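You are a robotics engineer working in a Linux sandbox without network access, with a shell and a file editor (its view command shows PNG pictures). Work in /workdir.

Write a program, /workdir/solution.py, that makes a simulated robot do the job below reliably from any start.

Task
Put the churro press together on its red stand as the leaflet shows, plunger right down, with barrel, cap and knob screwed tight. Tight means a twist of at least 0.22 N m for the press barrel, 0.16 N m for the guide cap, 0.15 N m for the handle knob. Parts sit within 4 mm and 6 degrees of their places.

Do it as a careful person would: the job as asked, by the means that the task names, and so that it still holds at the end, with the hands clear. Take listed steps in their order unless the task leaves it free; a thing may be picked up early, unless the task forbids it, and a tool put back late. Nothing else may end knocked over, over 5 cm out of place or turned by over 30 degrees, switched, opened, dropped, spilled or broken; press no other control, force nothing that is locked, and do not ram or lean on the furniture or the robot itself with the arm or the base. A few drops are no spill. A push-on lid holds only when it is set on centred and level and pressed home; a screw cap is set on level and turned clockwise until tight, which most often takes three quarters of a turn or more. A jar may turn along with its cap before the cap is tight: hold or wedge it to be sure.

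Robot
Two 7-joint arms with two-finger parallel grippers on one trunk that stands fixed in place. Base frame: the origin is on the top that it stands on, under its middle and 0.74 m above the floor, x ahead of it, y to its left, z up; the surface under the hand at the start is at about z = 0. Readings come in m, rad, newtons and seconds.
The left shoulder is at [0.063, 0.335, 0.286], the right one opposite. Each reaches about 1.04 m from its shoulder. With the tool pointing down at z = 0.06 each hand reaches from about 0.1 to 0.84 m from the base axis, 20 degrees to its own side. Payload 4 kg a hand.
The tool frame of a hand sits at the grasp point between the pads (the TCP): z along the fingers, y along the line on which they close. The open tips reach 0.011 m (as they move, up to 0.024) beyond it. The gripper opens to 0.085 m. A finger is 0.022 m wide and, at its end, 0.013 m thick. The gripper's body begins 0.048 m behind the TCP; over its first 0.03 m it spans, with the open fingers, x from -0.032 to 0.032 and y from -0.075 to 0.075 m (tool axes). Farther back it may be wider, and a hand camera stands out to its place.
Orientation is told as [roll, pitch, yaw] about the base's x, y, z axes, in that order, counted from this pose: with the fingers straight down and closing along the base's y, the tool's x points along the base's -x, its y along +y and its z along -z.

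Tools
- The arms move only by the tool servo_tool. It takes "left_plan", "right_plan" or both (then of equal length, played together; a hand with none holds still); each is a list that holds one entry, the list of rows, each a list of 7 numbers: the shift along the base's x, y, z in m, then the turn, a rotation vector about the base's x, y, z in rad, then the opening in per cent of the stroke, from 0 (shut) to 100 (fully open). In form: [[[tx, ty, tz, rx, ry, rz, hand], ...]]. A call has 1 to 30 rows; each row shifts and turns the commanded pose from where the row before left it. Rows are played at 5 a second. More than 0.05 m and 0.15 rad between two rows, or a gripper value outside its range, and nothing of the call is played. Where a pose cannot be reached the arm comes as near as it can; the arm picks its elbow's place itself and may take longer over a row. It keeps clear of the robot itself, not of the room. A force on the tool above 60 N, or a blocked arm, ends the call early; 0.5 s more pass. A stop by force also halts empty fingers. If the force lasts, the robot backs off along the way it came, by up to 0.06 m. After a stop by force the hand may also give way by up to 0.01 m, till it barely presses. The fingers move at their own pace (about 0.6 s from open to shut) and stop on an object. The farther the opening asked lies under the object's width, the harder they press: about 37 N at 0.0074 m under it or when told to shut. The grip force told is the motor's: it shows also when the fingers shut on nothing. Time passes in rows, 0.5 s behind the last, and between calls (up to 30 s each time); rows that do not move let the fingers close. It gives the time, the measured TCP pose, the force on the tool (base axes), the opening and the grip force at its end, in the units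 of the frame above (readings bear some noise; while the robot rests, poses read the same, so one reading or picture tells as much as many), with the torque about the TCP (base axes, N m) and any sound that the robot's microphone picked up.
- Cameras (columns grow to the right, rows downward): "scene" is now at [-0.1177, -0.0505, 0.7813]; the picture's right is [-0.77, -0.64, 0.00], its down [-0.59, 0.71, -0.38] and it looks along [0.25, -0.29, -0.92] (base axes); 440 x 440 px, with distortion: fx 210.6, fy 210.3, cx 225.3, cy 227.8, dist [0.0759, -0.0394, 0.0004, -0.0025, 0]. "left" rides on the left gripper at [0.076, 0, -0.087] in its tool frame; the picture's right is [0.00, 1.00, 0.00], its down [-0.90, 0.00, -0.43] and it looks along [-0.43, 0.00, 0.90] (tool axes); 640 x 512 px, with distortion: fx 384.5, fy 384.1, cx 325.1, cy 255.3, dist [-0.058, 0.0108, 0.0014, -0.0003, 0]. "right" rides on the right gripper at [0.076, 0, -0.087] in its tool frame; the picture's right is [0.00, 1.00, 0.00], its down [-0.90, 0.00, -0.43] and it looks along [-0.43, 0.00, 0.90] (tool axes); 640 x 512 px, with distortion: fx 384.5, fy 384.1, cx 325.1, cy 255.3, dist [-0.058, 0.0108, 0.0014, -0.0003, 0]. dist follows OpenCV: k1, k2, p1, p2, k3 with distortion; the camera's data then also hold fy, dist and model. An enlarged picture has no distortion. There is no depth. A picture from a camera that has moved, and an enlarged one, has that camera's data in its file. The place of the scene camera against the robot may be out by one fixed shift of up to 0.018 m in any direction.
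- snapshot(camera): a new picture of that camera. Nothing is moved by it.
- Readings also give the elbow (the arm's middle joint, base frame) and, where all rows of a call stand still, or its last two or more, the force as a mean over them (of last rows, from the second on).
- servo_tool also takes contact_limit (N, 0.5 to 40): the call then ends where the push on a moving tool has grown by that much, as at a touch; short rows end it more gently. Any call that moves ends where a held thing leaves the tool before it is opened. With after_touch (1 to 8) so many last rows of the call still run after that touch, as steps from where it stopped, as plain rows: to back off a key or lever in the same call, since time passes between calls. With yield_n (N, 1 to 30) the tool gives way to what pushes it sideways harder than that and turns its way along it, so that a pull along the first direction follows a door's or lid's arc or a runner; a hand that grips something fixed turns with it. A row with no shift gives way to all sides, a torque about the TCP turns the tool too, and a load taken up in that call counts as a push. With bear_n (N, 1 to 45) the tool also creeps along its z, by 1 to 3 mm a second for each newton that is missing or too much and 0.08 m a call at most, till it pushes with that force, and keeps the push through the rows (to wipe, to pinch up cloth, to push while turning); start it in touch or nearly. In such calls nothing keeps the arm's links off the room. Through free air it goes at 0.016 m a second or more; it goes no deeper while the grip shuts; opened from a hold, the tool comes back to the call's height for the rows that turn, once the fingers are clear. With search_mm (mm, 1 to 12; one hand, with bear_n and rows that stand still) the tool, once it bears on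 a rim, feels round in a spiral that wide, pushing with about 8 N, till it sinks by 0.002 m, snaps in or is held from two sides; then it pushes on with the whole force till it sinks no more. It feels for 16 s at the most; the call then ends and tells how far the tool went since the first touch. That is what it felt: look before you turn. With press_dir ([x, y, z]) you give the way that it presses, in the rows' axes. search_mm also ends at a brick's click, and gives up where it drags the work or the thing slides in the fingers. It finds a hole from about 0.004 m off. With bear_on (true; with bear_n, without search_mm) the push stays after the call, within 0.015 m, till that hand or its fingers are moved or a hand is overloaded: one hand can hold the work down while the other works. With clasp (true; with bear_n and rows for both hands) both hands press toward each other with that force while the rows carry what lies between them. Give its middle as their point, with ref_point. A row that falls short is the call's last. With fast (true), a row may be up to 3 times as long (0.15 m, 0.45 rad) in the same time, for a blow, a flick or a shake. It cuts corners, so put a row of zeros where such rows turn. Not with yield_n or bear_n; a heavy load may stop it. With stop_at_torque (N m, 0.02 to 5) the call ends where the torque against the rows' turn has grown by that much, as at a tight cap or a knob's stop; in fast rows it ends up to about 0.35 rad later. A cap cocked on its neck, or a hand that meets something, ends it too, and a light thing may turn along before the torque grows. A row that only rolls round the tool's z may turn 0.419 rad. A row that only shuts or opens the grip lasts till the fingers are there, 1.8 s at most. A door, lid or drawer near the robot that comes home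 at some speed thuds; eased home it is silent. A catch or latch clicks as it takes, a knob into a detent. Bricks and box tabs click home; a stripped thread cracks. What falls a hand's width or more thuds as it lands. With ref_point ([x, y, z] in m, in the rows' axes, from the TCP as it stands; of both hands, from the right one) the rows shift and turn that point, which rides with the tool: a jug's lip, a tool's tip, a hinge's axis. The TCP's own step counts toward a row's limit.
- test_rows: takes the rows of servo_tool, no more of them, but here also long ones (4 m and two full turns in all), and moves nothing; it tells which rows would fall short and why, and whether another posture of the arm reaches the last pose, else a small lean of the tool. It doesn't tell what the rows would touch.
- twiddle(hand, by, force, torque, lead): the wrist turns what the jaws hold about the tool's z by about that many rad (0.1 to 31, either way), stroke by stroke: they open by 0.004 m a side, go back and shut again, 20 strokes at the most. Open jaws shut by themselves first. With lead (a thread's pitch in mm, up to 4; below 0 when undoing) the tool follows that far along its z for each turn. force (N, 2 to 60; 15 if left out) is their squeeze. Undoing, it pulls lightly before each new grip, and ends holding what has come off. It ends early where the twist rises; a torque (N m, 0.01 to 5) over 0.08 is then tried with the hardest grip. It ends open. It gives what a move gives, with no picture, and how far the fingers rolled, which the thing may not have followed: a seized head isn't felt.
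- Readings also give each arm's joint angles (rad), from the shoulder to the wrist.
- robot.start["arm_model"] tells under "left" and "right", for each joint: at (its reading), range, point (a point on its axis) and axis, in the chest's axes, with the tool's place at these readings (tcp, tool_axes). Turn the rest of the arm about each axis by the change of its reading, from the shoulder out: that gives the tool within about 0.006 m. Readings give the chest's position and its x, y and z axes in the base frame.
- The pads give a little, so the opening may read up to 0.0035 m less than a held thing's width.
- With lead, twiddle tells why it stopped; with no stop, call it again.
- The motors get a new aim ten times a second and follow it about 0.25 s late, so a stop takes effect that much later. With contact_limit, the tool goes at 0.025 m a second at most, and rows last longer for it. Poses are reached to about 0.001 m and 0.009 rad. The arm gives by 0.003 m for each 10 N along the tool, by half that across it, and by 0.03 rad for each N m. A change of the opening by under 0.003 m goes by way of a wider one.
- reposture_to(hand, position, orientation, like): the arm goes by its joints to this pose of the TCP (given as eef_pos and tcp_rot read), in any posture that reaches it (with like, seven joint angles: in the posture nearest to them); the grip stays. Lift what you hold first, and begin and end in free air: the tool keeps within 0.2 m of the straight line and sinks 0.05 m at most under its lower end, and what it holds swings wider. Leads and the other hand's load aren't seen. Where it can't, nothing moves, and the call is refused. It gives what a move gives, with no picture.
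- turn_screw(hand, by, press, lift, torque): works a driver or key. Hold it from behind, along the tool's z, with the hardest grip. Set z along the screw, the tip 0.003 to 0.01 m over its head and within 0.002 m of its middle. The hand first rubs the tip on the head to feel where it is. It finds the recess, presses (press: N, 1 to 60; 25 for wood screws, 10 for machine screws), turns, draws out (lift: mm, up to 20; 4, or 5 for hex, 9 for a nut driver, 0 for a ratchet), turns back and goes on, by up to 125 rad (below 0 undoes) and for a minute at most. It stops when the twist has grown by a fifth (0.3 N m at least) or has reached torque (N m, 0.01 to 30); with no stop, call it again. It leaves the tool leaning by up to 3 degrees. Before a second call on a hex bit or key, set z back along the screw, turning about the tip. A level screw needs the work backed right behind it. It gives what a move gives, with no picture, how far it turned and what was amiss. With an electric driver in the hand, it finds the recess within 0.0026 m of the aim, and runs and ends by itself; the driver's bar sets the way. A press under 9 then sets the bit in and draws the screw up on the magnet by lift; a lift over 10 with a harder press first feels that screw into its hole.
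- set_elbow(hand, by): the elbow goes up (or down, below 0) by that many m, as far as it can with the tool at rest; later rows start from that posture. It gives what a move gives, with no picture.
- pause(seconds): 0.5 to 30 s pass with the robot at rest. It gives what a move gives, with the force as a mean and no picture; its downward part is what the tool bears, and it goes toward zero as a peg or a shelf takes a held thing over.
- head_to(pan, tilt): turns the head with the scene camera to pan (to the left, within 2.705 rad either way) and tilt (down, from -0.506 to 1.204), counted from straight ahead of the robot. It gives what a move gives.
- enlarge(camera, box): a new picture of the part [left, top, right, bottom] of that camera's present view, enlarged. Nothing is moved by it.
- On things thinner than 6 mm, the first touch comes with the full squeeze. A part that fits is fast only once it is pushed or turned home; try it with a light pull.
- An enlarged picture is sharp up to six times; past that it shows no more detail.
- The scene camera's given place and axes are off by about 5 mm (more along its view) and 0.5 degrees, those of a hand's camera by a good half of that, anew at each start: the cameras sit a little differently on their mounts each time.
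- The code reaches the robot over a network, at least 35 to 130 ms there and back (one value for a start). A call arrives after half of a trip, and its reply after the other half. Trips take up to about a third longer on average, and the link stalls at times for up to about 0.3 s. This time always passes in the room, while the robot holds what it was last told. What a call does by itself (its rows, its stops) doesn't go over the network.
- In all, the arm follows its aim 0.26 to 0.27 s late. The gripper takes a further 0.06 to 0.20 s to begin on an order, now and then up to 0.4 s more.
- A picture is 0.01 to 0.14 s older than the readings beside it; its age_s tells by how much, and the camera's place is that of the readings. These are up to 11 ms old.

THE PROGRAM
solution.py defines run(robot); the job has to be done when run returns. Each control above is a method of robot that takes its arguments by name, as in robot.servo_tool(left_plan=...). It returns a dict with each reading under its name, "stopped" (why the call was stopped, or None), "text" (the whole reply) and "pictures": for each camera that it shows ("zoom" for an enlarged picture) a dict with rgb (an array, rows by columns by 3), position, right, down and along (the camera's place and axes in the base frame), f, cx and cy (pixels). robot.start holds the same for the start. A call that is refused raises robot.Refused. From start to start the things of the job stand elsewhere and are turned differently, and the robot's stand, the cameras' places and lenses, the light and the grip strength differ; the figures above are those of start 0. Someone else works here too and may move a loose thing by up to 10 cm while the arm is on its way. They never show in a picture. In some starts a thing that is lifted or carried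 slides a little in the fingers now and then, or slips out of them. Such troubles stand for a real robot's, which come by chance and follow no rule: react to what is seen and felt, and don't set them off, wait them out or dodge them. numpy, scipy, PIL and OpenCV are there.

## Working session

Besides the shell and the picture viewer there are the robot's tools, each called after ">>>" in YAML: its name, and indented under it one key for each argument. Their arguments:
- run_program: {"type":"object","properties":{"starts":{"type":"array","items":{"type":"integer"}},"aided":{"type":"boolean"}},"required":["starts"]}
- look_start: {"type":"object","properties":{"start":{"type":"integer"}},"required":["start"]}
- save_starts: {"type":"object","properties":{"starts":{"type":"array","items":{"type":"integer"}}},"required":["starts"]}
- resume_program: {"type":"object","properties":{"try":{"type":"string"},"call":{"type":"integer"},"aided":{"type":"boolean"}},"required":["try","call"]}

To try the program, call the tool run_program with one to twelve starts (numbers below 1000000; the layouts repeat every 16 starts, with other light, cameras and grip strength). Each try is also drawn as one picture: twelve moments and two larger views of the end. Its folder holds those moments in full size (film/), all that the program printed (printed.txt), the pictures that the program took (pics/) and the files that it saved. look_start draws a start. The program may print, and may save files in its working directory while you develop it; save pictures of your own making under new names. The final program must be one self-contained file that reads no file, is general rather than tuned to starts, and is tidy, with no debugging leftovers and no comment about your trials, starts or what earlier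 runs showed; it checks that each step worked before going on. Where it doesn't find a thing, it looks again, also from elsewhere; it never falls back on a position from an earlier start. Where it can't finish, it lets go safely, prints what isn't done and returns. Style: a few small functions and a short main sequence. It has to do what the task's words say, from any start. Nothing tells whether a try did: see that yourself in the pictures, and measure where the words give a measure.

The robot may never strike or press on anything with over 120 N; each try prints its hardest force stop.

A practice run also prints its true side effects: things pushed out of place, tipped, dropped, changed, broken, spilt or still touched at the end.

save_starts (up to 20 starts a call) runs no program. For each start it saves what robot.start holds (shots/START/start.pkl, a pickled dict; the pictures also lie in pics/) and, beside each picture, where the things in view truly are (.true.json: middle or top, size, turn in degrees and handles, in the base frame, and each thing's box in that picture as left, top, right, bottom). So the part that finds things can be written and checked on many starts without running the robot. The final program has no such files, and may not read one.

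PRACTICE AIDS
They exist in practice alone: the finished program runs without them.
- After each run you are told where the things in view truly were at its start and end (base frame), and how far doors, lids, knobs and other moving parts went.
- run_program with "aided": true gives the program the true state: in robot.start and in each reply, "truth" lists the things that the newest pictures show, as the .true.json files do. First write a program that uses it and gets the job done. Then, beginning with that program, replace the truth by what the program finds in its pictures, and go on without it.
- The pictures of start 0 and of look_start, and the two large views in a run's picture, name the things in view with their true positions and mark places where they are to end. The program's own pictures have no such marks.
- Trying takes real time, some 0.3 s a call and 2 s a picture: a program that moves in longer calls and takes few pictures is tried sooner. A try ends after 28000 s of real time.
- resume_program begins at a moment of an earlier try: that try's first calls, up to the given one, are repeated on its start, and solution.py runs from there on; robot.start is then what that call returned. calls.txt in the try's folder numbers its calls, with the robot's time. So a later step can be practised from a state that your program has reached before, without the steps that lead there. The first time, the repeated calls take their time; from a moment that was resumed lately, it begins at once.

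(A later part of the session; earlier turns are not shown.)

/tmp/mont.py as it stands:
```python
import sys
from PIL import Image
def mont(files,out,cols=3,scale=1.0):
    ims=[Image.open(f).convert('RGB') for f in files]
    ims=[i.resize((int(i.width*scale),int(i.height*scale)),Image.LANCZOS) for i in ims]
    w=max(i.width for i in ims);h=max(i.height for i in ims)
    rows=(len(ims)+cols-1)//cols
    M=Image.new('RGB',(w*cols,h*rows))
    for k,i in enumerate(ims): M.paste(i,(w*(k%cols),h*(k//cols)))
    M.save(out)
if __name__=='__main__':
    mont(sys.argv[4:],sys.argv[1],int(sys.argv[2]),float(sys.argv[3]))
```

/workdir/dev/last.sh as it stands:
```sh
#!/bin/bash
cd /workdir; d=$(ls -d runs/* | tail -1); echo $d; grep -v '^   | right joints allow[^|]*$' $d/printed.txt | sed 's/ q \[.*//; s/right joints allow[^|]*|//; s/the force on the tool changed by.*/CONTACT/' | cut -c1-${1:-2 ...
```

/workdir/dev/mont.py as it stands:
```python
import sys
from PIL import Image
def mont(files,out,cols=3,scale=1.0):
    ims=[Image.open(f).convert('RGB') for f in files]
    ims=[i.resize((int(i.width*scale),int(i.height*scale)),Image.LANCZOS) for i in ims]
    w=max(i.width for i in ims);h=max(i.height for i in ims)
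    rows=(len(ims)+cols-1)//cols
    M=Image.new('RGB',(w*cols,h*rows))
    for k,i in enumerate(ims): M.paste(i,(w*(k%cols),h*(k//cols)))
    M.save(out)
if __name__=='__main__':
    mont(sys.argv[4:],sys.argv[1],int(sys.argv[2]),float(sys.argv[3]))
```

```bash
/workdir/dev/last.sh 200
```

```text
runs/015_start12
1 right t 367.6 [0.1583, -0.5501, 0.302] [0.0, 0.0, 1.571] F [0.5, -0.6, 0.8] T [-0.01, -0.03, 0.02] w 0.0302 g 40.5
2 right t 368.8 [0.1584, -0.5504, 0.3019] [0.0, 0.0, 1.571] F [-0.5, 1.2, 9.7] T [0.12, 0.09, 0.01] w 0.0302 g 40.3
3 right t 372.4 [0.1584, -0.5503, 0.3016] [0.0, 0.0, -0.422] F [0.1, 1.4, 7.8] T [0.06, 0.07, 0.02] w 0.0302 g 40.9
       [('handle knob', 39.0, 0.269), ('cross handle', -90.0, 0.244), ('plunger', -180.0, 0.106)] [0.0178, -0.2846, 0.7031]
5 right t 383.1 [0.1583, -0.5508, 0.2979] [0.004, -0.005, -0.422] F [0.0, 0.2, 6.6] T [0.11, 0.03, -0.01] w 0.0298 g 40.9
       [('handle knob', -121.0, 0.268), ('cross handle', -92.0, 0.244), ('plunger', 178.0, 0.106)] [0.0173, -0.2852, 0.7006]
7 right t 393.6 [0.1581, -0.5507, 0.2942] [-0.002, -0.005, -0.421] F [1.0, -1.2, 6.8] T [-0.05, 0.18, 0.03] w 0.0289 g 40.0
       [('handle knob', 79.0, 0.268), ('cross handle', -93.0, 0.244), ('plunger', 178.0, 0.106)] [0.0173, -0.2852, 0.7006]
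9 right t 404.3 [0.1583, -0.5507, 0.2902] [0.0, -0.005, -0.423] F [0.7, 0.7, 5.7] T [0.07, 0.03, 0.03] w 0.0296 g 40.3
       [('handle knob', -81.0, 0.267), ('cross handle', -93.0, 0.244), ('plunger', 177.0, 0.106)] [0.0143, -0.2885, 0.7035]
11 right t 415.2 [0.1579, -0.5506, 0.2864] [-0.002, -0.003, -0.424] F [0.5, 1.0, 8.4] T [0.04, 0.02, 0.04] w 0.0293 g 40.2
       [('handle knob', 119.0, 0.267), ('cross handle', -172.0, 0.244), ('plunger', 104.0, 0.106)] [0.0168, -0.2897, 0.7]
13 right t 425.4 [0.1575, -0.5496, 0.2864] [0.0, 0.0, -0.429] F [-0.8, 0.6, 6.1] T [0.01, 0.02, 0.05] w 0.029 g 39.9
       [('handle knob', -9.0, 0.267), ('cross handle', 73.0, 0.244), ('plunger', -11.0, 0.106)] [0.0175, -0.288, 0.7059]
15 right t 436.3 [0.1582, -0.5501, 0.2851] [0.0, -0.008, -0.427] F [0.7, -0.1, 8.7] T [-0.04, -0.03, 0.04] w 0.0292 g 40.9
       [('handle knob', -135.0, 0.267), ('cross handle', -9.0, 0.241), ('plunger', -96.0, 0.106)] [0.0164, -0.2913, 0.7043]
17 right t 447.2 [0.1568, -0.5492, 0.2865] [0.002, 0.004, -0.421] F [-4.6, 1.9, 6.0] T [0.08, -0.01, 0.04] w 0.029 g 40.8
       [('handle knob', 173.0, 0.267), ('cross handle', 5.0, 0.244), ('plunger', -96.0, 0.106)] [0.0181, -0.2918, 0.7044]
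19 right t 457.5 [0.1578, -0.5503, 0.2866] [0.0, 0.002, -0.427] F [-1.8, -0.7, 9.2] T [0.05, 0.06, 0.03] w 0.0296 g 40.4
       [('handle knob', 33.0, 0.267), ('cross handle', -119.0, 0.244), ('plunger', 157.0, 0.106)] [0.0181, -0.2918, 0.7044]
21 right t 468.2 [0.1578, -0.5503, 0.2864] [0.0, 0.0, -0.427] F [-1.0, 1.6, 8.4] T [0.02, 0.02, 0.09] w 0.0294 g 40.7
       [('handle knob', -104.0, 0.266), ('cross handle', -172.0, 0.244), ('plunger', 104.0, 0.106)] [0.0181, -0.2918, 0.7044]
23 right t 478.5 [0.1581, -0.5501, 0.2866] [0.0, 0.0, -0.424] F [-0.9, 1.3, 8.5] T [0.08, 0.02, 0.09] w 0.0294 g 40.2
       [('handle knob', 116.0, 0.266), ('cross handle', 63.0, 0.244), ('plunger', -21.0, 0.106)] [0.0181, -0.2918, 0.7044]
25 right t 488.6 [0.1579, -0.5502, 0.2866] [0.004, 0.0, -0.427] F [-0.4, 0.8, 7.4] T [-0.03, 0.0, 0.07] w 0.0297 g 40.2
       [('handle knob', -22.0, 0.266), ('cross handle', -62.0, 0.244), ('plunger', -146.0, 0.106)] [0.0181, -0.2918, 0.7044]
27 right t 499.1 [0.1578, -0.5502, 0.2866] [0.002, 0.0, -0.426] F [-0.8, 1.4, 6.9] T [0.04, -0.02, 0.04] w 0.0297 g 40.9
       [('handle knob', -140.0, 0.266), ('cross handle', -159.0, 0.244), ('plunger', 117.0, 0.106)] [0.0181, -0.2918, 0.7044]
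29 right t 509.7 [0.1579, -0.5505, 0.2866] [0.002, 0.0, -0.426] F [-1.1, 2.1, 11.5] T [0.11, 0.03, 0.04] w 0.0297 g 39.9
       [('handle knob', 70.0, 0.266), ('cross handle', 74.0, 0.244), ('plunger', -9.0, 0.106)] [0.0181, -0.2918, 0.7044]
31 right t 520.2 [0.1582, -0.5506, 0.2826] [0.004, -0.002, -0.429] F [1.4, 0.1, 5.8] T [0.02, 0.02, 0.05] w 0.0292 g 40.8
       [('handle knob', -37.0, 0.266), ('cross handle', -12.0, 0.244), ('plunger', -96.0, 0.106)] [0.0172, -0.2915, 0.7068]
227 520.3 s snapshot
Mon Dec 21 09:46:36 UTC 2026
```

```bash
cd /workdir; ls; ls dev runs shots; cat dev/kin.py; cat dev/lib0.py
```

```text
dev
pics
runs
shots
solution.py
start0
dev:
kin.py
last.sh
lib0.py
meas.py
mont.py

runs:
002_start1
003_start2
004_start3
005_start13
006_start13
007_start5
008_start5
009_start5
010_start12
011_start12
012_start12
013_start12
014_start12
015_start12

shots:
0
1
10
11
12
13
14
15
2
3
4
5
6
7
8
9
import numpy as np
from scipy.spatial.transform import Rotation as Rot
def axrot(a,t):
    K=np.array([[0,-a[2],a[1]],[a[2],0,-a[0]],[-a[1],a[0],0]])
    return np.eye(3)+np.sin(t)*K+(1-np.cos(t))*K@K
class Kin:
    def __init__(s,start,h):
        m=start['arm_model'][h]; s.at=np.array(m['at']); s.rng=np.array(m['range'])
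        C=np.array(start['chest axes']).T; c=np.array(start['chest position'])
        s.pt=np.array(m['point'])@C.T+c; s.ax=np.array(m['axis'])@C.T; s.ax/=np.linalg.norm(s.ax,axis=1)[:,None]
        s.tcp=C@np.array(m['tcp'])+c; s.R=C@np.array(m['tool_axes']).T
    def fk(s,q):
        R=np.eye(3);t=np.zeros(3);P=[];A=[]
        for i in range(7):
            P.append(R@s.pt[i]+t);A.append(R@s.ax[i])
            Ri=axrot(s.ax[i],q[i]-s.at[i]); t=t+R@(s.pt[i]-Ri@s.pt[i]); R=R@Ri
        return R@s.tcp+t,R@s.R,np.array(P),np.array(A)
    def setup(s):
        p,R,P,A=s.fk(np.zeros(7)); s.sign=np.sign([A[i][1 if i%2 else 2] for i in range(7)])
        s.S=np.array([P[0][0],P[0][1],P[1][2]]); s.L=(P[3][2]-P[1][2],P[5][2]-P[3][2],p[2]-P[5][2]); s.Rz=R
    def ik(s,p,R,swivel=0.0):
        """all postures (<=4) for this pose with the elbow swung by swivel from its top place"""
        if not hasattr(s,'S'): s.setup()
        a,b,c=s.L; W=np.array(p)-c*R[:,2]-s.S; d=np.linalg.norm(W)
        ce=(d*d-a*a-b*b)/(2*a*b)
        if abs(ce)>1: return []
        a4=np.arccos(ce); w=W/d; up=np.array([0,0,1.])-w*w[2]; up/=np.linalg.norm(up); up=axrot(w,swivel)@up
        al=np.arccos((a*a+d*d-b*b)/(2*a*d)); u=np.cos(al)*w+np.sin(al)*up
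        y=np.cross(up,w); M=np.c_[np.cross(y,u),y,u]
        N=(M@axrot([0,1,0],a4)).T@R@s.Rz.T
        def zyz(M):
            b=np.arccos(np.clip(M[2,2],-1,1)); a=np.arctan2(M[1,2],M[0,2]); c=np.arctan2(M[2,1],-M[2,0])
            return [(a,b,c),(a+np.pi,-b,c+np.pi)]
        out=[]
        for sh in zyz(M):
            for wr in zyz(N):
                q=np.array([*sh,a4,*wr])*s.sign; q=(q+np.pi)%(2*np.pi)-np.pi
                out.append(q)
        return out
    def margin(s,q): return np.minimum(q-s.rng[:,0],s.rng[:,1]-q)
    def best(s,p,R,near=None):
        c=[]
        for sw in (0,.3,-.3,.6,-.6):
            for q in s.ik(p,R,sw):
                m=s.margin(q).min()
                if m>0.02: c.append((abs(sw)+0.3*(abs(q[2])+abs(q[4]))+ (0.1*np.abs(q-near).sum() if near is not None else 0)-2*min(m,0.2),q))
        return min(c,key=lambda t:t[0])[1] if c else None
import numpy as np, pickle
from scipy.spatial.transform import Rotation as Rot
R0 = np.diag([-1.0, 1.0, -1.0])
def toolR(rpy): return Rot.from_euler('xyz', rpy).as_matrix() @ R0
def rpy(R): return Rot.from_matrix(R @ R0.T).as_euler('xyz')
class Bot:
    def __init__(s, robot):
        s.r = robot; s.last = robot.start; s.grip = {'left':100.,'right':100.}; s.n=0; s.log=[]
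    def call(s, name, **k):
        r = getattr(s.r, name)(**k); s.n+=1
        if 'left_eef_pos' in r: s.last = r
        s.log.append((name,k,{a:b for a,b in r.items()}))
        return r
    def pose(s, h): return np.array(s.last[h+'_eef_pos']), toolR(s.last[h+'_tcp_rot'])
    def rows(s, h, p=None, R=None, grip=None, step=0.045, astep=0.14):
        p0,Ra = s.pose(h)
        p = p0 if p is None else np.array(p,float); R = Ra if R is None else R
        if grip is not None: s.grip[h]=grip
        d = p-p0; w = Rot.from_matrix(R@Ra.T).as_rotvec()
        n = int(max(1,np.ceil(np.linalg.norm(d)/step),np.ceil(np.linalg.norm(w)/astep)))
        return [[*(d/n).tolist(),*(w/n).tolist(),s.grip[h]]]*n
    def play(s,h,rows,**k):
        for i in range(0,len(rows),30):
            r = s.call('servo_tool', **{h+'_plan':[rows[i:i+30]]}, **k)
            if r['stopped']: print('STOP',r['stopped']); break
        return r
    def move(s,h,p=None,R=None,grip=None,step=0.045,astep=0.14,**k):
        r = s.play(h,s.rows(h,p,R,grip,step,astep),**k); s.show(h); return r
    def show(s,h):
        l=s.last
        print(s.n,h,'t',l['time_s'],l[h+'_eef_pos'],l[h+'_tcp_rot'],'F',l[h+'_ft_force'],'T',l[h+'_ft_torque'],'w',l[h+'_width'],'g',l[h+'_gripper_force'],'q',l[h+'_joint angles'])
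    def save(s): pickle.dump(s.log,open('log.pkl','wb'))
def look_R(along, right):
    """tool rotation so that the hand camera looks along `along` with picture right `right`"""
    a=np.array(along,float);a/=np.linalg.norm(a); r=np.array(right,float); r-=a*(a@r); r/=np.linalg.norm(r); d=np.cross(a,r)
    Ct=np.array([[0,1,0],[-0.9021,0,-0.4316],[-0.4316,0,0.9021]]).T
    return np.array([r,d,a]).T@Ct.T
CAM=np.array([0.076,0,-0.087])
def proj(c,P):
    d=np.atleast_2d(np.array(P,float))-c['position']; z=d@c['along']; x=d@c['right']/z; y=d@c['down']/z
    if 'dist' in c:
        k1,k2,p1,p2,k3=c['dist']; r2=x*x+y*y; k=1+k1*r2+k2*r2*r2+k3*r2**3
        x,y=x*k+2*p1*x*y+p2*(r2+2*x*x), y*k+p1*(r2+2*y*y)+2*p2*x*y
    return np.c_[c['f']*x+c['cx'],c.get('fy',c['f'])*y+c['cy']]
def zoom_at(b,h,c,P,half):
    u,v=proj(c,P)[0]; r=half*c['f']/np.linalg.norm(np.array(P)-c['position']); r=max(r,43)
    box=[int(max(0,u-r*1.25)),int(max(0,v-r)),int(min(640,u+r*1.25)),int(min(512,v+r))]
    try: return b.call('enlarge',camera=h,box=box)
    except Exception as e: print('zoom refused',box,e)
def goto(b,h,p,R):
    if not hasattr(b,'kin'): b.kin={k:Kin(b.r.start,k) for k in ('left','right')}
    q=b.kin[h].best(p,R,np.array(b.last[h+'_joint angles']))
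    if q is None: print('NO IK',p); return None
    try: r=b.call('reposture_to',hand=h,position=np.array(p).tolist(),orientation=rpy(R).tolist(),like=q.tolist())
    except Exception as e: print('refused',p,q.round(2),e); return None
    b.show(h); return r
def tip(w): return 0.011+0.93*(np.sqrt(0.0571**2-(0.0376-(0.085-w)/2)**2)-0.043)
def down(yaw,tilt=0.0): return Rot.from_euler('z',yaw).as_matrix()@toolR([0,tilt,0])
def truth(b,name):
    for n,k,r in b.log[::-1]+[(0,0,b.r.start)]:
        for t in r.get('truth',[]) if isinstance(r.get('truth'),list) else []:
            if t['name']==name: return t
def snap(b,h,zoom=None,half=0.05):
    r=b.call('snapshot',camera=h); c=r['pictures'][h]
    if zoom is not None: zoom_at(b,h,c,zoom,half)
    return r
def txt(r):
    print('   |', ' | '.join(l for l in r['text'].split('\n') if not l.startswith(('left_','right_','chest','head','time_s'))))
def rel(b,h,d,yaw=0,n=1,grip=None,**k):
    if grip is not None: b.grip[h]=grip
    r=b.call('servo_tool',**{h+'_plan':[[[d[0]/n,d[1]/n,d[2]/n,0,0,yaw/n,b.grip[h]]]*n]},**k); b.show(h); txt(r); return r
def fine(b,h,p,R,n=2,tol=0.0003):
    for i in range(n):
        p0,Ra=b.pose(h); e=np.linalg.norm(np.array(p)-p0); a=np.linalg.norm(Rot.from_matrix(R@Ra.T).as_rotvec())
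        if e<tol and a<0.004: break
        b.move(h,p,R)
def pick(b,h,p,R,open_=80,lift=0.1):
    p=np.array(p,float)
    b.move(h,p-R[:,2]*0.05,R,grip=open_); b.move(h,p,R,step=0.02); fine(b,h,p,R)
    rel(b,h,[0,0,0],grip=0)
    b.move(h,p+[0,0,lift],R)
def fine(b,h,p,R,n=3,tol=0.0005):
    for i in range(n):
        p0,Ra=b.pose(h); e=np.array(p)-p0
        if np.linalg.norm(e)<tol: break
        b.play(h,[[*(0.6*e),0,0,0,b.grip[h]]]); b.show(h)
```

```bash
cd /workdir; cat /tmp/body.py; cat dev/meas.py; cat dev/last.sh; cat dev/mont.py; ls runs/015_start12; tail -40 runs/015_start12/printed.txt
```

```text
def st(b,h):
    snap(b,h); print('      ',[(n,truth(b,n)['yaw'],truth(b,n)['foot_top_z'][0]) for n in ('handle knob','cross handle','plunger')], b.last['right_elbow'])
def run(robot):
    b=Bot(robot); h='right'; b.grip[h]=0
    r=b.call('pause',seconds=0.5); b.show(h)
    rel(b,h,[0,0,0],n=3,bear_n=8)
    rel(b,h,[0,0,0],yaw=-2.0,n=8,bear_n=8,stop_at_torque=0.25); st(b,h)
    row=lambda yaw,g:[0,0,0,0,0,yaw,g]
    for i in range(14):
        rows=[row(0,50)]+[row(0.4,50)]*7+[row(0,0)]*2+[row(-0.4,0)]*7
        r=b.play(h,rows,bear_n=8); b.show(h); txt(r); st(b,h)
        if truth(b,'handle knob')['foot_top_z'][0]<0.2645: break
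    b.save()
import sys,pickle,cv2,numpy as np
sys.path.insert(0,'/workdir/dev')
from lib0 import *
def pics(run):
    L=pickle.load(open(f'/workdir/runs/{run}/log.pkl','rb'))
    return [p for n,k,r in L for p in r.get('pictures',{}).values()]
def rect(c,O,U,V,ur,vr,res):
    u=np.arange(ur[0],ur[1],res);v=np.arange(vr[1],vr[0],-res)
    P=np.array(O)+u[None,:,None]*np.array(U)+v[:,None,None]*np.array(V)
    uv=proj(c,P.reshape(-1,3)).reshape(len(v),len(u),2).astype(np.float32)
    im=cv2.remap(c['rgb'],uv[...,0],uv[...,1],cv2.INTER_CUBIC)
    return im
def grid(im,ur,vr,res,g=0.005):
    im=im.copy(); o=im.copy()
    for k in range(int(np.ceil(ur[0]/g)),int(ur[1]/g)+1):
        x=int(round((k*g-ur[0])/res)); cv2.line(o,(x,0),(x,im.shape[0]),(0,255,255),1)
    for k in range(int(np.ceil(vr[0]/g)),int(vr[1]/g)+1):
        y=int(round((vr[1]-k*g)/res)); cv2.line(o,(0,y),(im.shape[1],y),(0,255,255),1)
    im=cv2.addWeighted(im,.75,o,.25,0)
    for k in range(int(np.ceil(ur[0]/g)),int(ur[1]/g)+1):
        if k%2==0: cv2.putText(im,f'{k*g*1000:.0f}',(int((k*g-ur[0])/res)-8,12),0,.4,(0,0,255),1)
    for k in range(int(np.ceil(vr[0]/g)),int(vr[1]/g)+1):
        cv2.putText(im,f'{k*g*1000:.0f}',(0,int((vr[1]-k*g)/res)+4),0,.4,(0,0,255),1)
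    return im
def side(c,xy,ur,vr,res):
    O=np.array([*xy,0]); d=O-c['position']; d[2]=0; d/=np.linalg.norm(d)
    return grid(rect(c,O,np.cross(d,[0,0,1]),[0,0,1],ur,vr,res),ur,vr,res)
def tile(ims,out,W=1700):
    rows=[[]];w=0
    for i in ims:
        if w+i.shape[1]>W and rows[-1]: rows.append([]);w=0
        rows[-1].append(i);w+=i.shape[1]
    H=sum(max(i.shape[0] for i in r) for r in rows); M=np.zeros((H,max(sum(i.shape[1] for i in r) for r in rows),3),np.uint8);y=0
    for r in rows:
        x=0
        for i in r: M[y:y+i.shape[0],x:x+i.shape[1]]=i;x+=i.shape[1]
        y+=max(i.shape[0] for i in r)
    cv2.imwrite(out,M[...,::-1])
#!/bin/bash
cd /workdir; d=$(ls -d runs/* | tail -1); echo $d; grep -v '^   | right joints allow[^|]*$' $d/printed.txt | sed 's/ q \[.*//; s/right joints allow[^|]*|//; s/the force on the tool changed by.*/CONTACT/' | cut -c1-${1:-260}; python3 dev/mont.py /tmp/m.png 4 0.65 $(ls $d/pics/*.png | tail -16); tail -1 $d/calls.txt; date
import sys
from PIL import Image
def mont(files,out,cols=3,scale=1.0):
    ims=[Image.open(f).convert('RGB') for f in files]
    ims=[i.resize((int(i.width*scale),int(i.height*scale)),Image.LANCZOS) for i in ims]
    w=max(i.width for i in ims);h=max(i.height for i in ims)
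    rows=(len(ims)+cols-1)//cols
    M=Image.new('RGB',(w*cols,h*rows))
    for k,i in enumerate(ims): M.paste(i,(w*(k%cols),h*(k//cols)))
    M.save(out)
if __name__=='__main__':
    mont(sys.argv[4:],sys.argv[1],int(sys.argv[2]),float(sys.argv[3]))
calls.txt
film
film.png
log.pkl
pics
printed.txt
solution.py
       [('handle knob', -121.0, 0.268), ('cross handle', -92.0, 0.244), ('plunger', 178.0, 0.106)] [0.0173, -0.2852, 0.7006]
7 right t 393.6 [0.1581, -0.5507, 0.2942] [-0.002, -0.005, -0.421] F [1.0, -1.2, 6.8] T [-0.05, 0.18, 0.03] w 0.0289 g 40.0 q [-0.883, -0.15, 0.236, 2.037, 0.035, 1.248, -2.456]
   | right joints allow a turn about the tool's z of: [0.524, -6.283]
       [('handle knob', 79.0, 0.268), ('cross handle', -93.0, 0.244), ('plunger', 178.0, 0.106)] [0.0173, -0.2852, 0.7006]
9 right t 404.3 [0.1583, -0.5507, 0.2902] [0.0, -0.005, -0.423] F [0.7, 0.7, 5.7] T [0.07, 0.03, 0.03] w 0.0296 g 40.3 q [-0.873, -0.147, 0.246, 2.047, 0.035, 1.234, -2.459]
   | right joints allow a turn about the tool's z of: [0.524, -6.283]
       [('handle knob', -81.0, 0.267), ('cross handle', -93.0, 0.244), ('plunger', 177.0, 0.106)] [0.0143, -0.2885, 0.7035]
11 right t 415.2 [0.1579, -0.5506, 0.2864] [-0.002, -0.003, -0.424] F [0.5, 1.0, 8.4] T [0.04, 0.02, 0.04] w 0.0293 g 40.2 q [-0.864, -0.145, 0.253, 2.058, 0.038, 1.22, -2.463]
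   | right joints allow a turn about the tool's z of: [0.524, -6.283]
       [('handle knob', 119.0, 0.267), ('cross handle', -172.0, 0.244), ('plunger', 104.0, 0.106)] [0.0168, -0.2897, 0.7]
13 right t 425.4 [0.1575, -0.5496, 0.2864] [0.0, 0.0, -0.429] F [-0.8, 0.6, 6.1] T [0.01, 0.02, 0.05] w 0.029 g 39.9 q [-0.866, -0.143, 0.251, 2.056, 0.037, 1.225, -2.468]
   | right joints allow a turn about the tool's z of: [0.524, -6.283]
       [('handle knob', -9.0, 0.267), ('cross handle', 73.0, 0.244), ('plunger', -11.0, 0.106)] [0.0175, -0.288, 0.7059]
15 right t 436.3 [0.1582, -0.5501, 0.2851] [0.0, -0.008, -0.427] F [0.7, -0.1, 8.7] T [-0.04, -0.03, 0.04] w 0.0292 g 40.9 q [-0.859, -0.145, 0.262, 2.063, 0.033, 1.213, -2.463]
   | right joints allow a turn about the tool's z of: [0.524, -6.283]
       [('handle knob', -135.0, 0.267), ('cross handle', -9.0, 0.241), ('plunger', -96.0, 0.106)] [0.0164, -0.2913, 0.7043]
17 right t 447.2 [0.1568, -0.5492, 0.2865] [0.002, 0.004, -0.421] F [-4.6, 1.9, 6.0] T [0.08, -0.01, 0.04] w 0.029 g 40.8 q [-0.857, -0.143, 0.26, 2.056, 0.04, 1.227, -2.463]
   | right joints allow a turn about the tool's z of: [0.524, -6.283]
       [('handle knob', 173.0, 0.267), ('cross handle', 5.0, 0.244), ('plunger', -96.0, 0.106)] [0.0181, -0.2918, 0.7044]
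19 right t 457.5 [0.1578, -0.5503, 0.2866] [0.0, 0.002, -0.427] F [-1.8, -0.7, 9.2] T [0.05, 0.06, 0.03] w 0.0296 g 40.4 q [-0.857, -0.141, 0.258, 2.054, 0.038, 1.225, -2.468]
   | right joints allow a turn about the tool's z of: [0.524, -6.283]
       [('handle knob', 33.0, 0.267), ('cross handle', -119.0, 0.244), ('plunger', 157.0, 0.106)] [0.0181, -0.2918, 0.7044]
21 right t 468.2 [0.1578, -0.5503, 0.2864] [0.0, 0.0, -0.427] F [-1.0, 1.6, 8.4] T [0.02, 0.02, 0.09] w 0.0294 g 40.7 q [-0.853, -0.141, 0.262, 2.056, 0.038, 1.223, -2.468]
   | right joints allow a turn about the tool's z of: [0.524, -6.283]
       [('handle knob', -104.0, 0.266), ('cross handle', -172.0, 0.244), ('plunger', 104.0, 0.106)] [0.0181, -0.2918, 0.7044]
23 right t 478.5 [0.1581, -0.5501, 0.2866] [0.0, 0.0, -0.424] F [-0.9, 1.3, 8.5] T [0.08, 0.02, 0.09] w 0.0294 g 40.2 q [-0.855, -0.143, 0.258, 2.056, 0.038, 1.223, -2.468]
   | right joints allow a turn about the tool's z of: [0.524, -6.283]
       [('handle knob', 116.0, 0.266), ('cross handle', 63.0, 0.244), ('plunger', -21.0, 0.106)] [0.0181, -0.2918, 0.7044]
25 right t 488.6 [0.1579, -0.5502, 0.2866] [0.004, 0.0, -0.427] F [-0.4, 0.8, 7.4] T [-0.03, 0.0, 0.07] w 0.0297 g 40.2 q [-0.855, -0.141, 0.262, 2.054, 0.037, 1.225, -2.466]
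   | right joints allow a turn about the tool's z of: [0.524, -6.283]
       [('handle knob', -22.0, 0.266), ('cross handle', -62.0, 0.244), ('plunger', -146.0, 0.106)] [0.0181, -0.2918, 0.7044]
27 right t 499.1 [0.1578, -0.5502, 0.2866] [0.002, 0.0, -0.426] F [-0.8, 1.4, 6.9] T [0.04, -0.02, 0.04] w 0.0297 g 40.9 q [-0.855, -0.143, 0.262, 2.056, 0.038, 1.225, -2.468]
   | right joints allow a turn about the tool's z of: [0.524, -6.283]
       [('handle knob', -140.0, 0.266), ('cross handle', -159.0, 0.244), ('plunger', 117.0, 0.106)] [0.0181, -0.2918, 0.7044]
29 right t 509.7 [0.1579, -0.5505, 0.2866] [0.002, 0.0, -0.426] F [-1.1, 2.1, 11.5] T [0.11, 0.03, 0.04] w 0.0297 g 39.9 q [-0.855, -0.141, 0.262, 2.054, 0.038, 1.225, -2.466]
   | right joints allow a turn about the tool's z of: [0.524, -6.283]
       [('handle knob', 70.0, 0.266), ('cross handle', 74.0, 0.244), ('plunger', -9.0, 0.106)] [0.0181, -0.2918, 0.7044]
31 right t 520.2 [0.1582, -0.5506, 0.2826] [0.004, -0.002, -0.429] F [1.4, 0.1, 5.8] T [0.02, 0.02, 0.05] w 0.0292 g 40.8 q [-0.845, -0.138, 0.276, 2.065, 0.037, 1.211, -2.466]
   | right joints allow a turn about the tool's z of: [0.524, -6.283]
       [('handle knob', -37.0, 0.266), ('cross handle', -12.0, 0.244), ('plunger', -96.0, 0.106)] [0.0172, -0.2915, 0.7068]
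```

View /workdir/runs/015_start12/film.png

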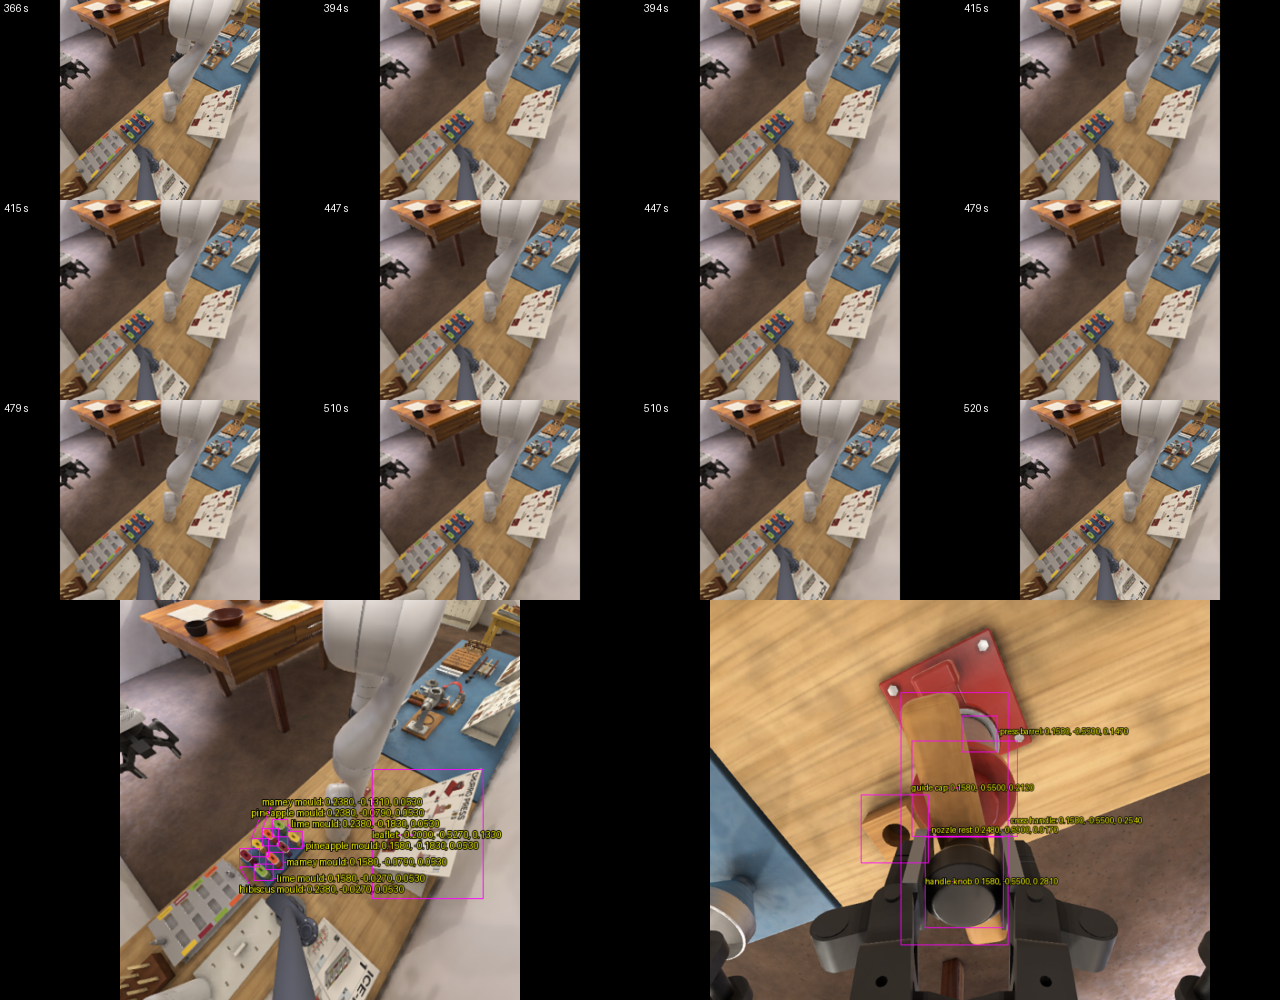

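```bash
cd /workdir; ls start0 start0/pics pics shots/0 shots/0/pics; cat shots/0/pics/*scene*.true.json | head -120; head -30 runs/013_start12/calls.txt; python3 dev/mont.py /tmp/m.png 4 1.0 $(for i in 0 1 2 3 4 5 6 7 8 9 10 11 12 13 14 15; do ls shots/$i/pics/*scene.png; done)
```

```text
pics:

shots/0:
pics
start.pkl

shots/0/pics:
000_left.json
000_left.png
000_left.true.json
000_right.json
000_right.png
000_right.true.json
000_scene.json
000_scene.png
000_scene.true.json

start0:
pics

start0/pics:
000_left.json
000_left.png
000_right.json
000_right.png
000_scene.json
000_scene.png
{"time_s": 0.0, "things": [{"name": "star nozzle", "centre": [0.187, -0.552, 0.025], "size": [0.053, 0.053, 0.049], "yaw": -80.0, "tilt": 0, "foot_top_z": [0.0, 0.049], "box": [242, 162, 253, 167]}, {"name": "plunger", "centre": [0.173, -0.093, 0.083], "size": [0.047, 0.047, 0.165], "yaw": -79.0, "tilt": 0, "foot_top_z": [0.0, 0.165], "box": [163, 237, 182, 259]}, {"name": "cross handle", "centre": [0.322, -0.342, 0.01], "size": [0.13, 0.022, 0.019], "yaw": 139.0, "tilt": 0, "foot_top_z": [0.0, 0.019], "box": [188, 173, 196, 201]}, {"name": "press barrel", "centre": [0.122, -0.45, 0.058], "size": [0.054, 0.054, 0.115], "yaw": 87.0, "tilt": 0, "foot_top_z": [0.0, 0.115]}, {"name": "guide cap", "centre": [0.303, -0.164, 0.015], "size": [0.063, 0.063, 0.029], "yaw": 110.0, "tilt": 0, "foot_top_z": [0.0, 0.029], "box": [156, 211, 173, 226]}, {"name": "handle knob", "centre": [0.209, -0.016, 0.015], "size": [0.03, 0.03, 0.029], "yaw": -11.0, "tilt": 0, "foot_top_z": [0.0, 0.029], "box": [147, 256, 156, 265]}, {"name": "hopper", "centre": [0.293, -0.74, 0.048], "size": [0.121, 0.121, 0.095], "yaw": 90.0, "tilt": 0, "foot_top_z": [0.0, 0.095]}, {"name": "lime mould", "centre": [0.288, 0.067, 0.053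], "size": [0.024, 0.052, 0.095], "yaw": 90.0, "tilt": 0, "foot_top_z": [0.005, 0.1], "box": [99, 252, 124, 270]}, {"name": "mamey mould", "centre": [0.288, 0.119, 0.053], "size": [0.024, 0.052, 0.095], "yaw": 90.0, "tilt": 0, "foot_top_z": [0.005, 0.1], "box": [85, 265, 111, 281]}, {"name": "pineapple mould", "centre": [0.288, 0.171, 0.053], "size": [0.024, 0.052, 0.095], "yaw": 90.0, "tilt": 0, "foot_top_z": [0.005, 0.1], "box": [70, 277, 98, 294]}, {"name": "nozzle rest", "centre": [0.298, -0.44, 0.017], "size": [0.068, 0.068, 0.034], "yaw": 90.0, "tilt": 0, "foot_top_z": [0.0, 0.034], "box": [200, 162, 222, 185]}, {"name": "pineapple mould", "centre": [0.208, 0.067, 0.053], "size": [0.024, 0.052, 0.095], "yaw": 90.0, "tilt": 0, "foot_top_z": [0.005, 0.1], "box": [115, 267, 140, 285]}, {"name": "hibiscus mould", "centre": [0.288, 0.223, 0.053], "size": [0.024, 0.052, 0.095], "yaw": 90.0, "tilt": 0, "foot_top_z": [0.005, 0.1], "box": [54, 291, 84, 308]}, {"name": "hibiscus mould", "centre": [0.208, 0.119, 0.053], "size": [0.024, 0.052, 0.095], "yaw": 90.0, "tilt": 0, "foot_top_z": [0.005, 0.1], "box": [101, 281, 127, 297]}]}1 7.2 s reposture_to
2 8.2 s servo_tool
3 9.4 s servo_tool
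4 10.2 s servo_tool
5 11.0 s servo_tool
6 12.7 s servo_tool
7 13.8 s servo_tool
8 15.4 s servo_tool
9 17.0 s pause
10 17.9 s servo_tool
11 18.7 s servo_tool
12 19.5 s servo_tool
13 20.3 s servo_tool
14 22.9 s servo_tool
15 24.1 s servo_tool
16 25.2 s servo_tool
17 27.4 s servo_tool
18 28.4 s servo_tool
19 29.6 s servo_tool
20 31.1 s servo_tool
21 31.9 s servo_tool
22 33.6 s servo_tool
23 34.8 s servo_tool
24 36.4 s servo_tool
25 37.2 s servo_tool
26 38.0 s servo_tool
27 38.8 s servo_tool
28 39.6 s servo_tool
29 41.5 s servo_tool
30 43.0 s servo_tool
```

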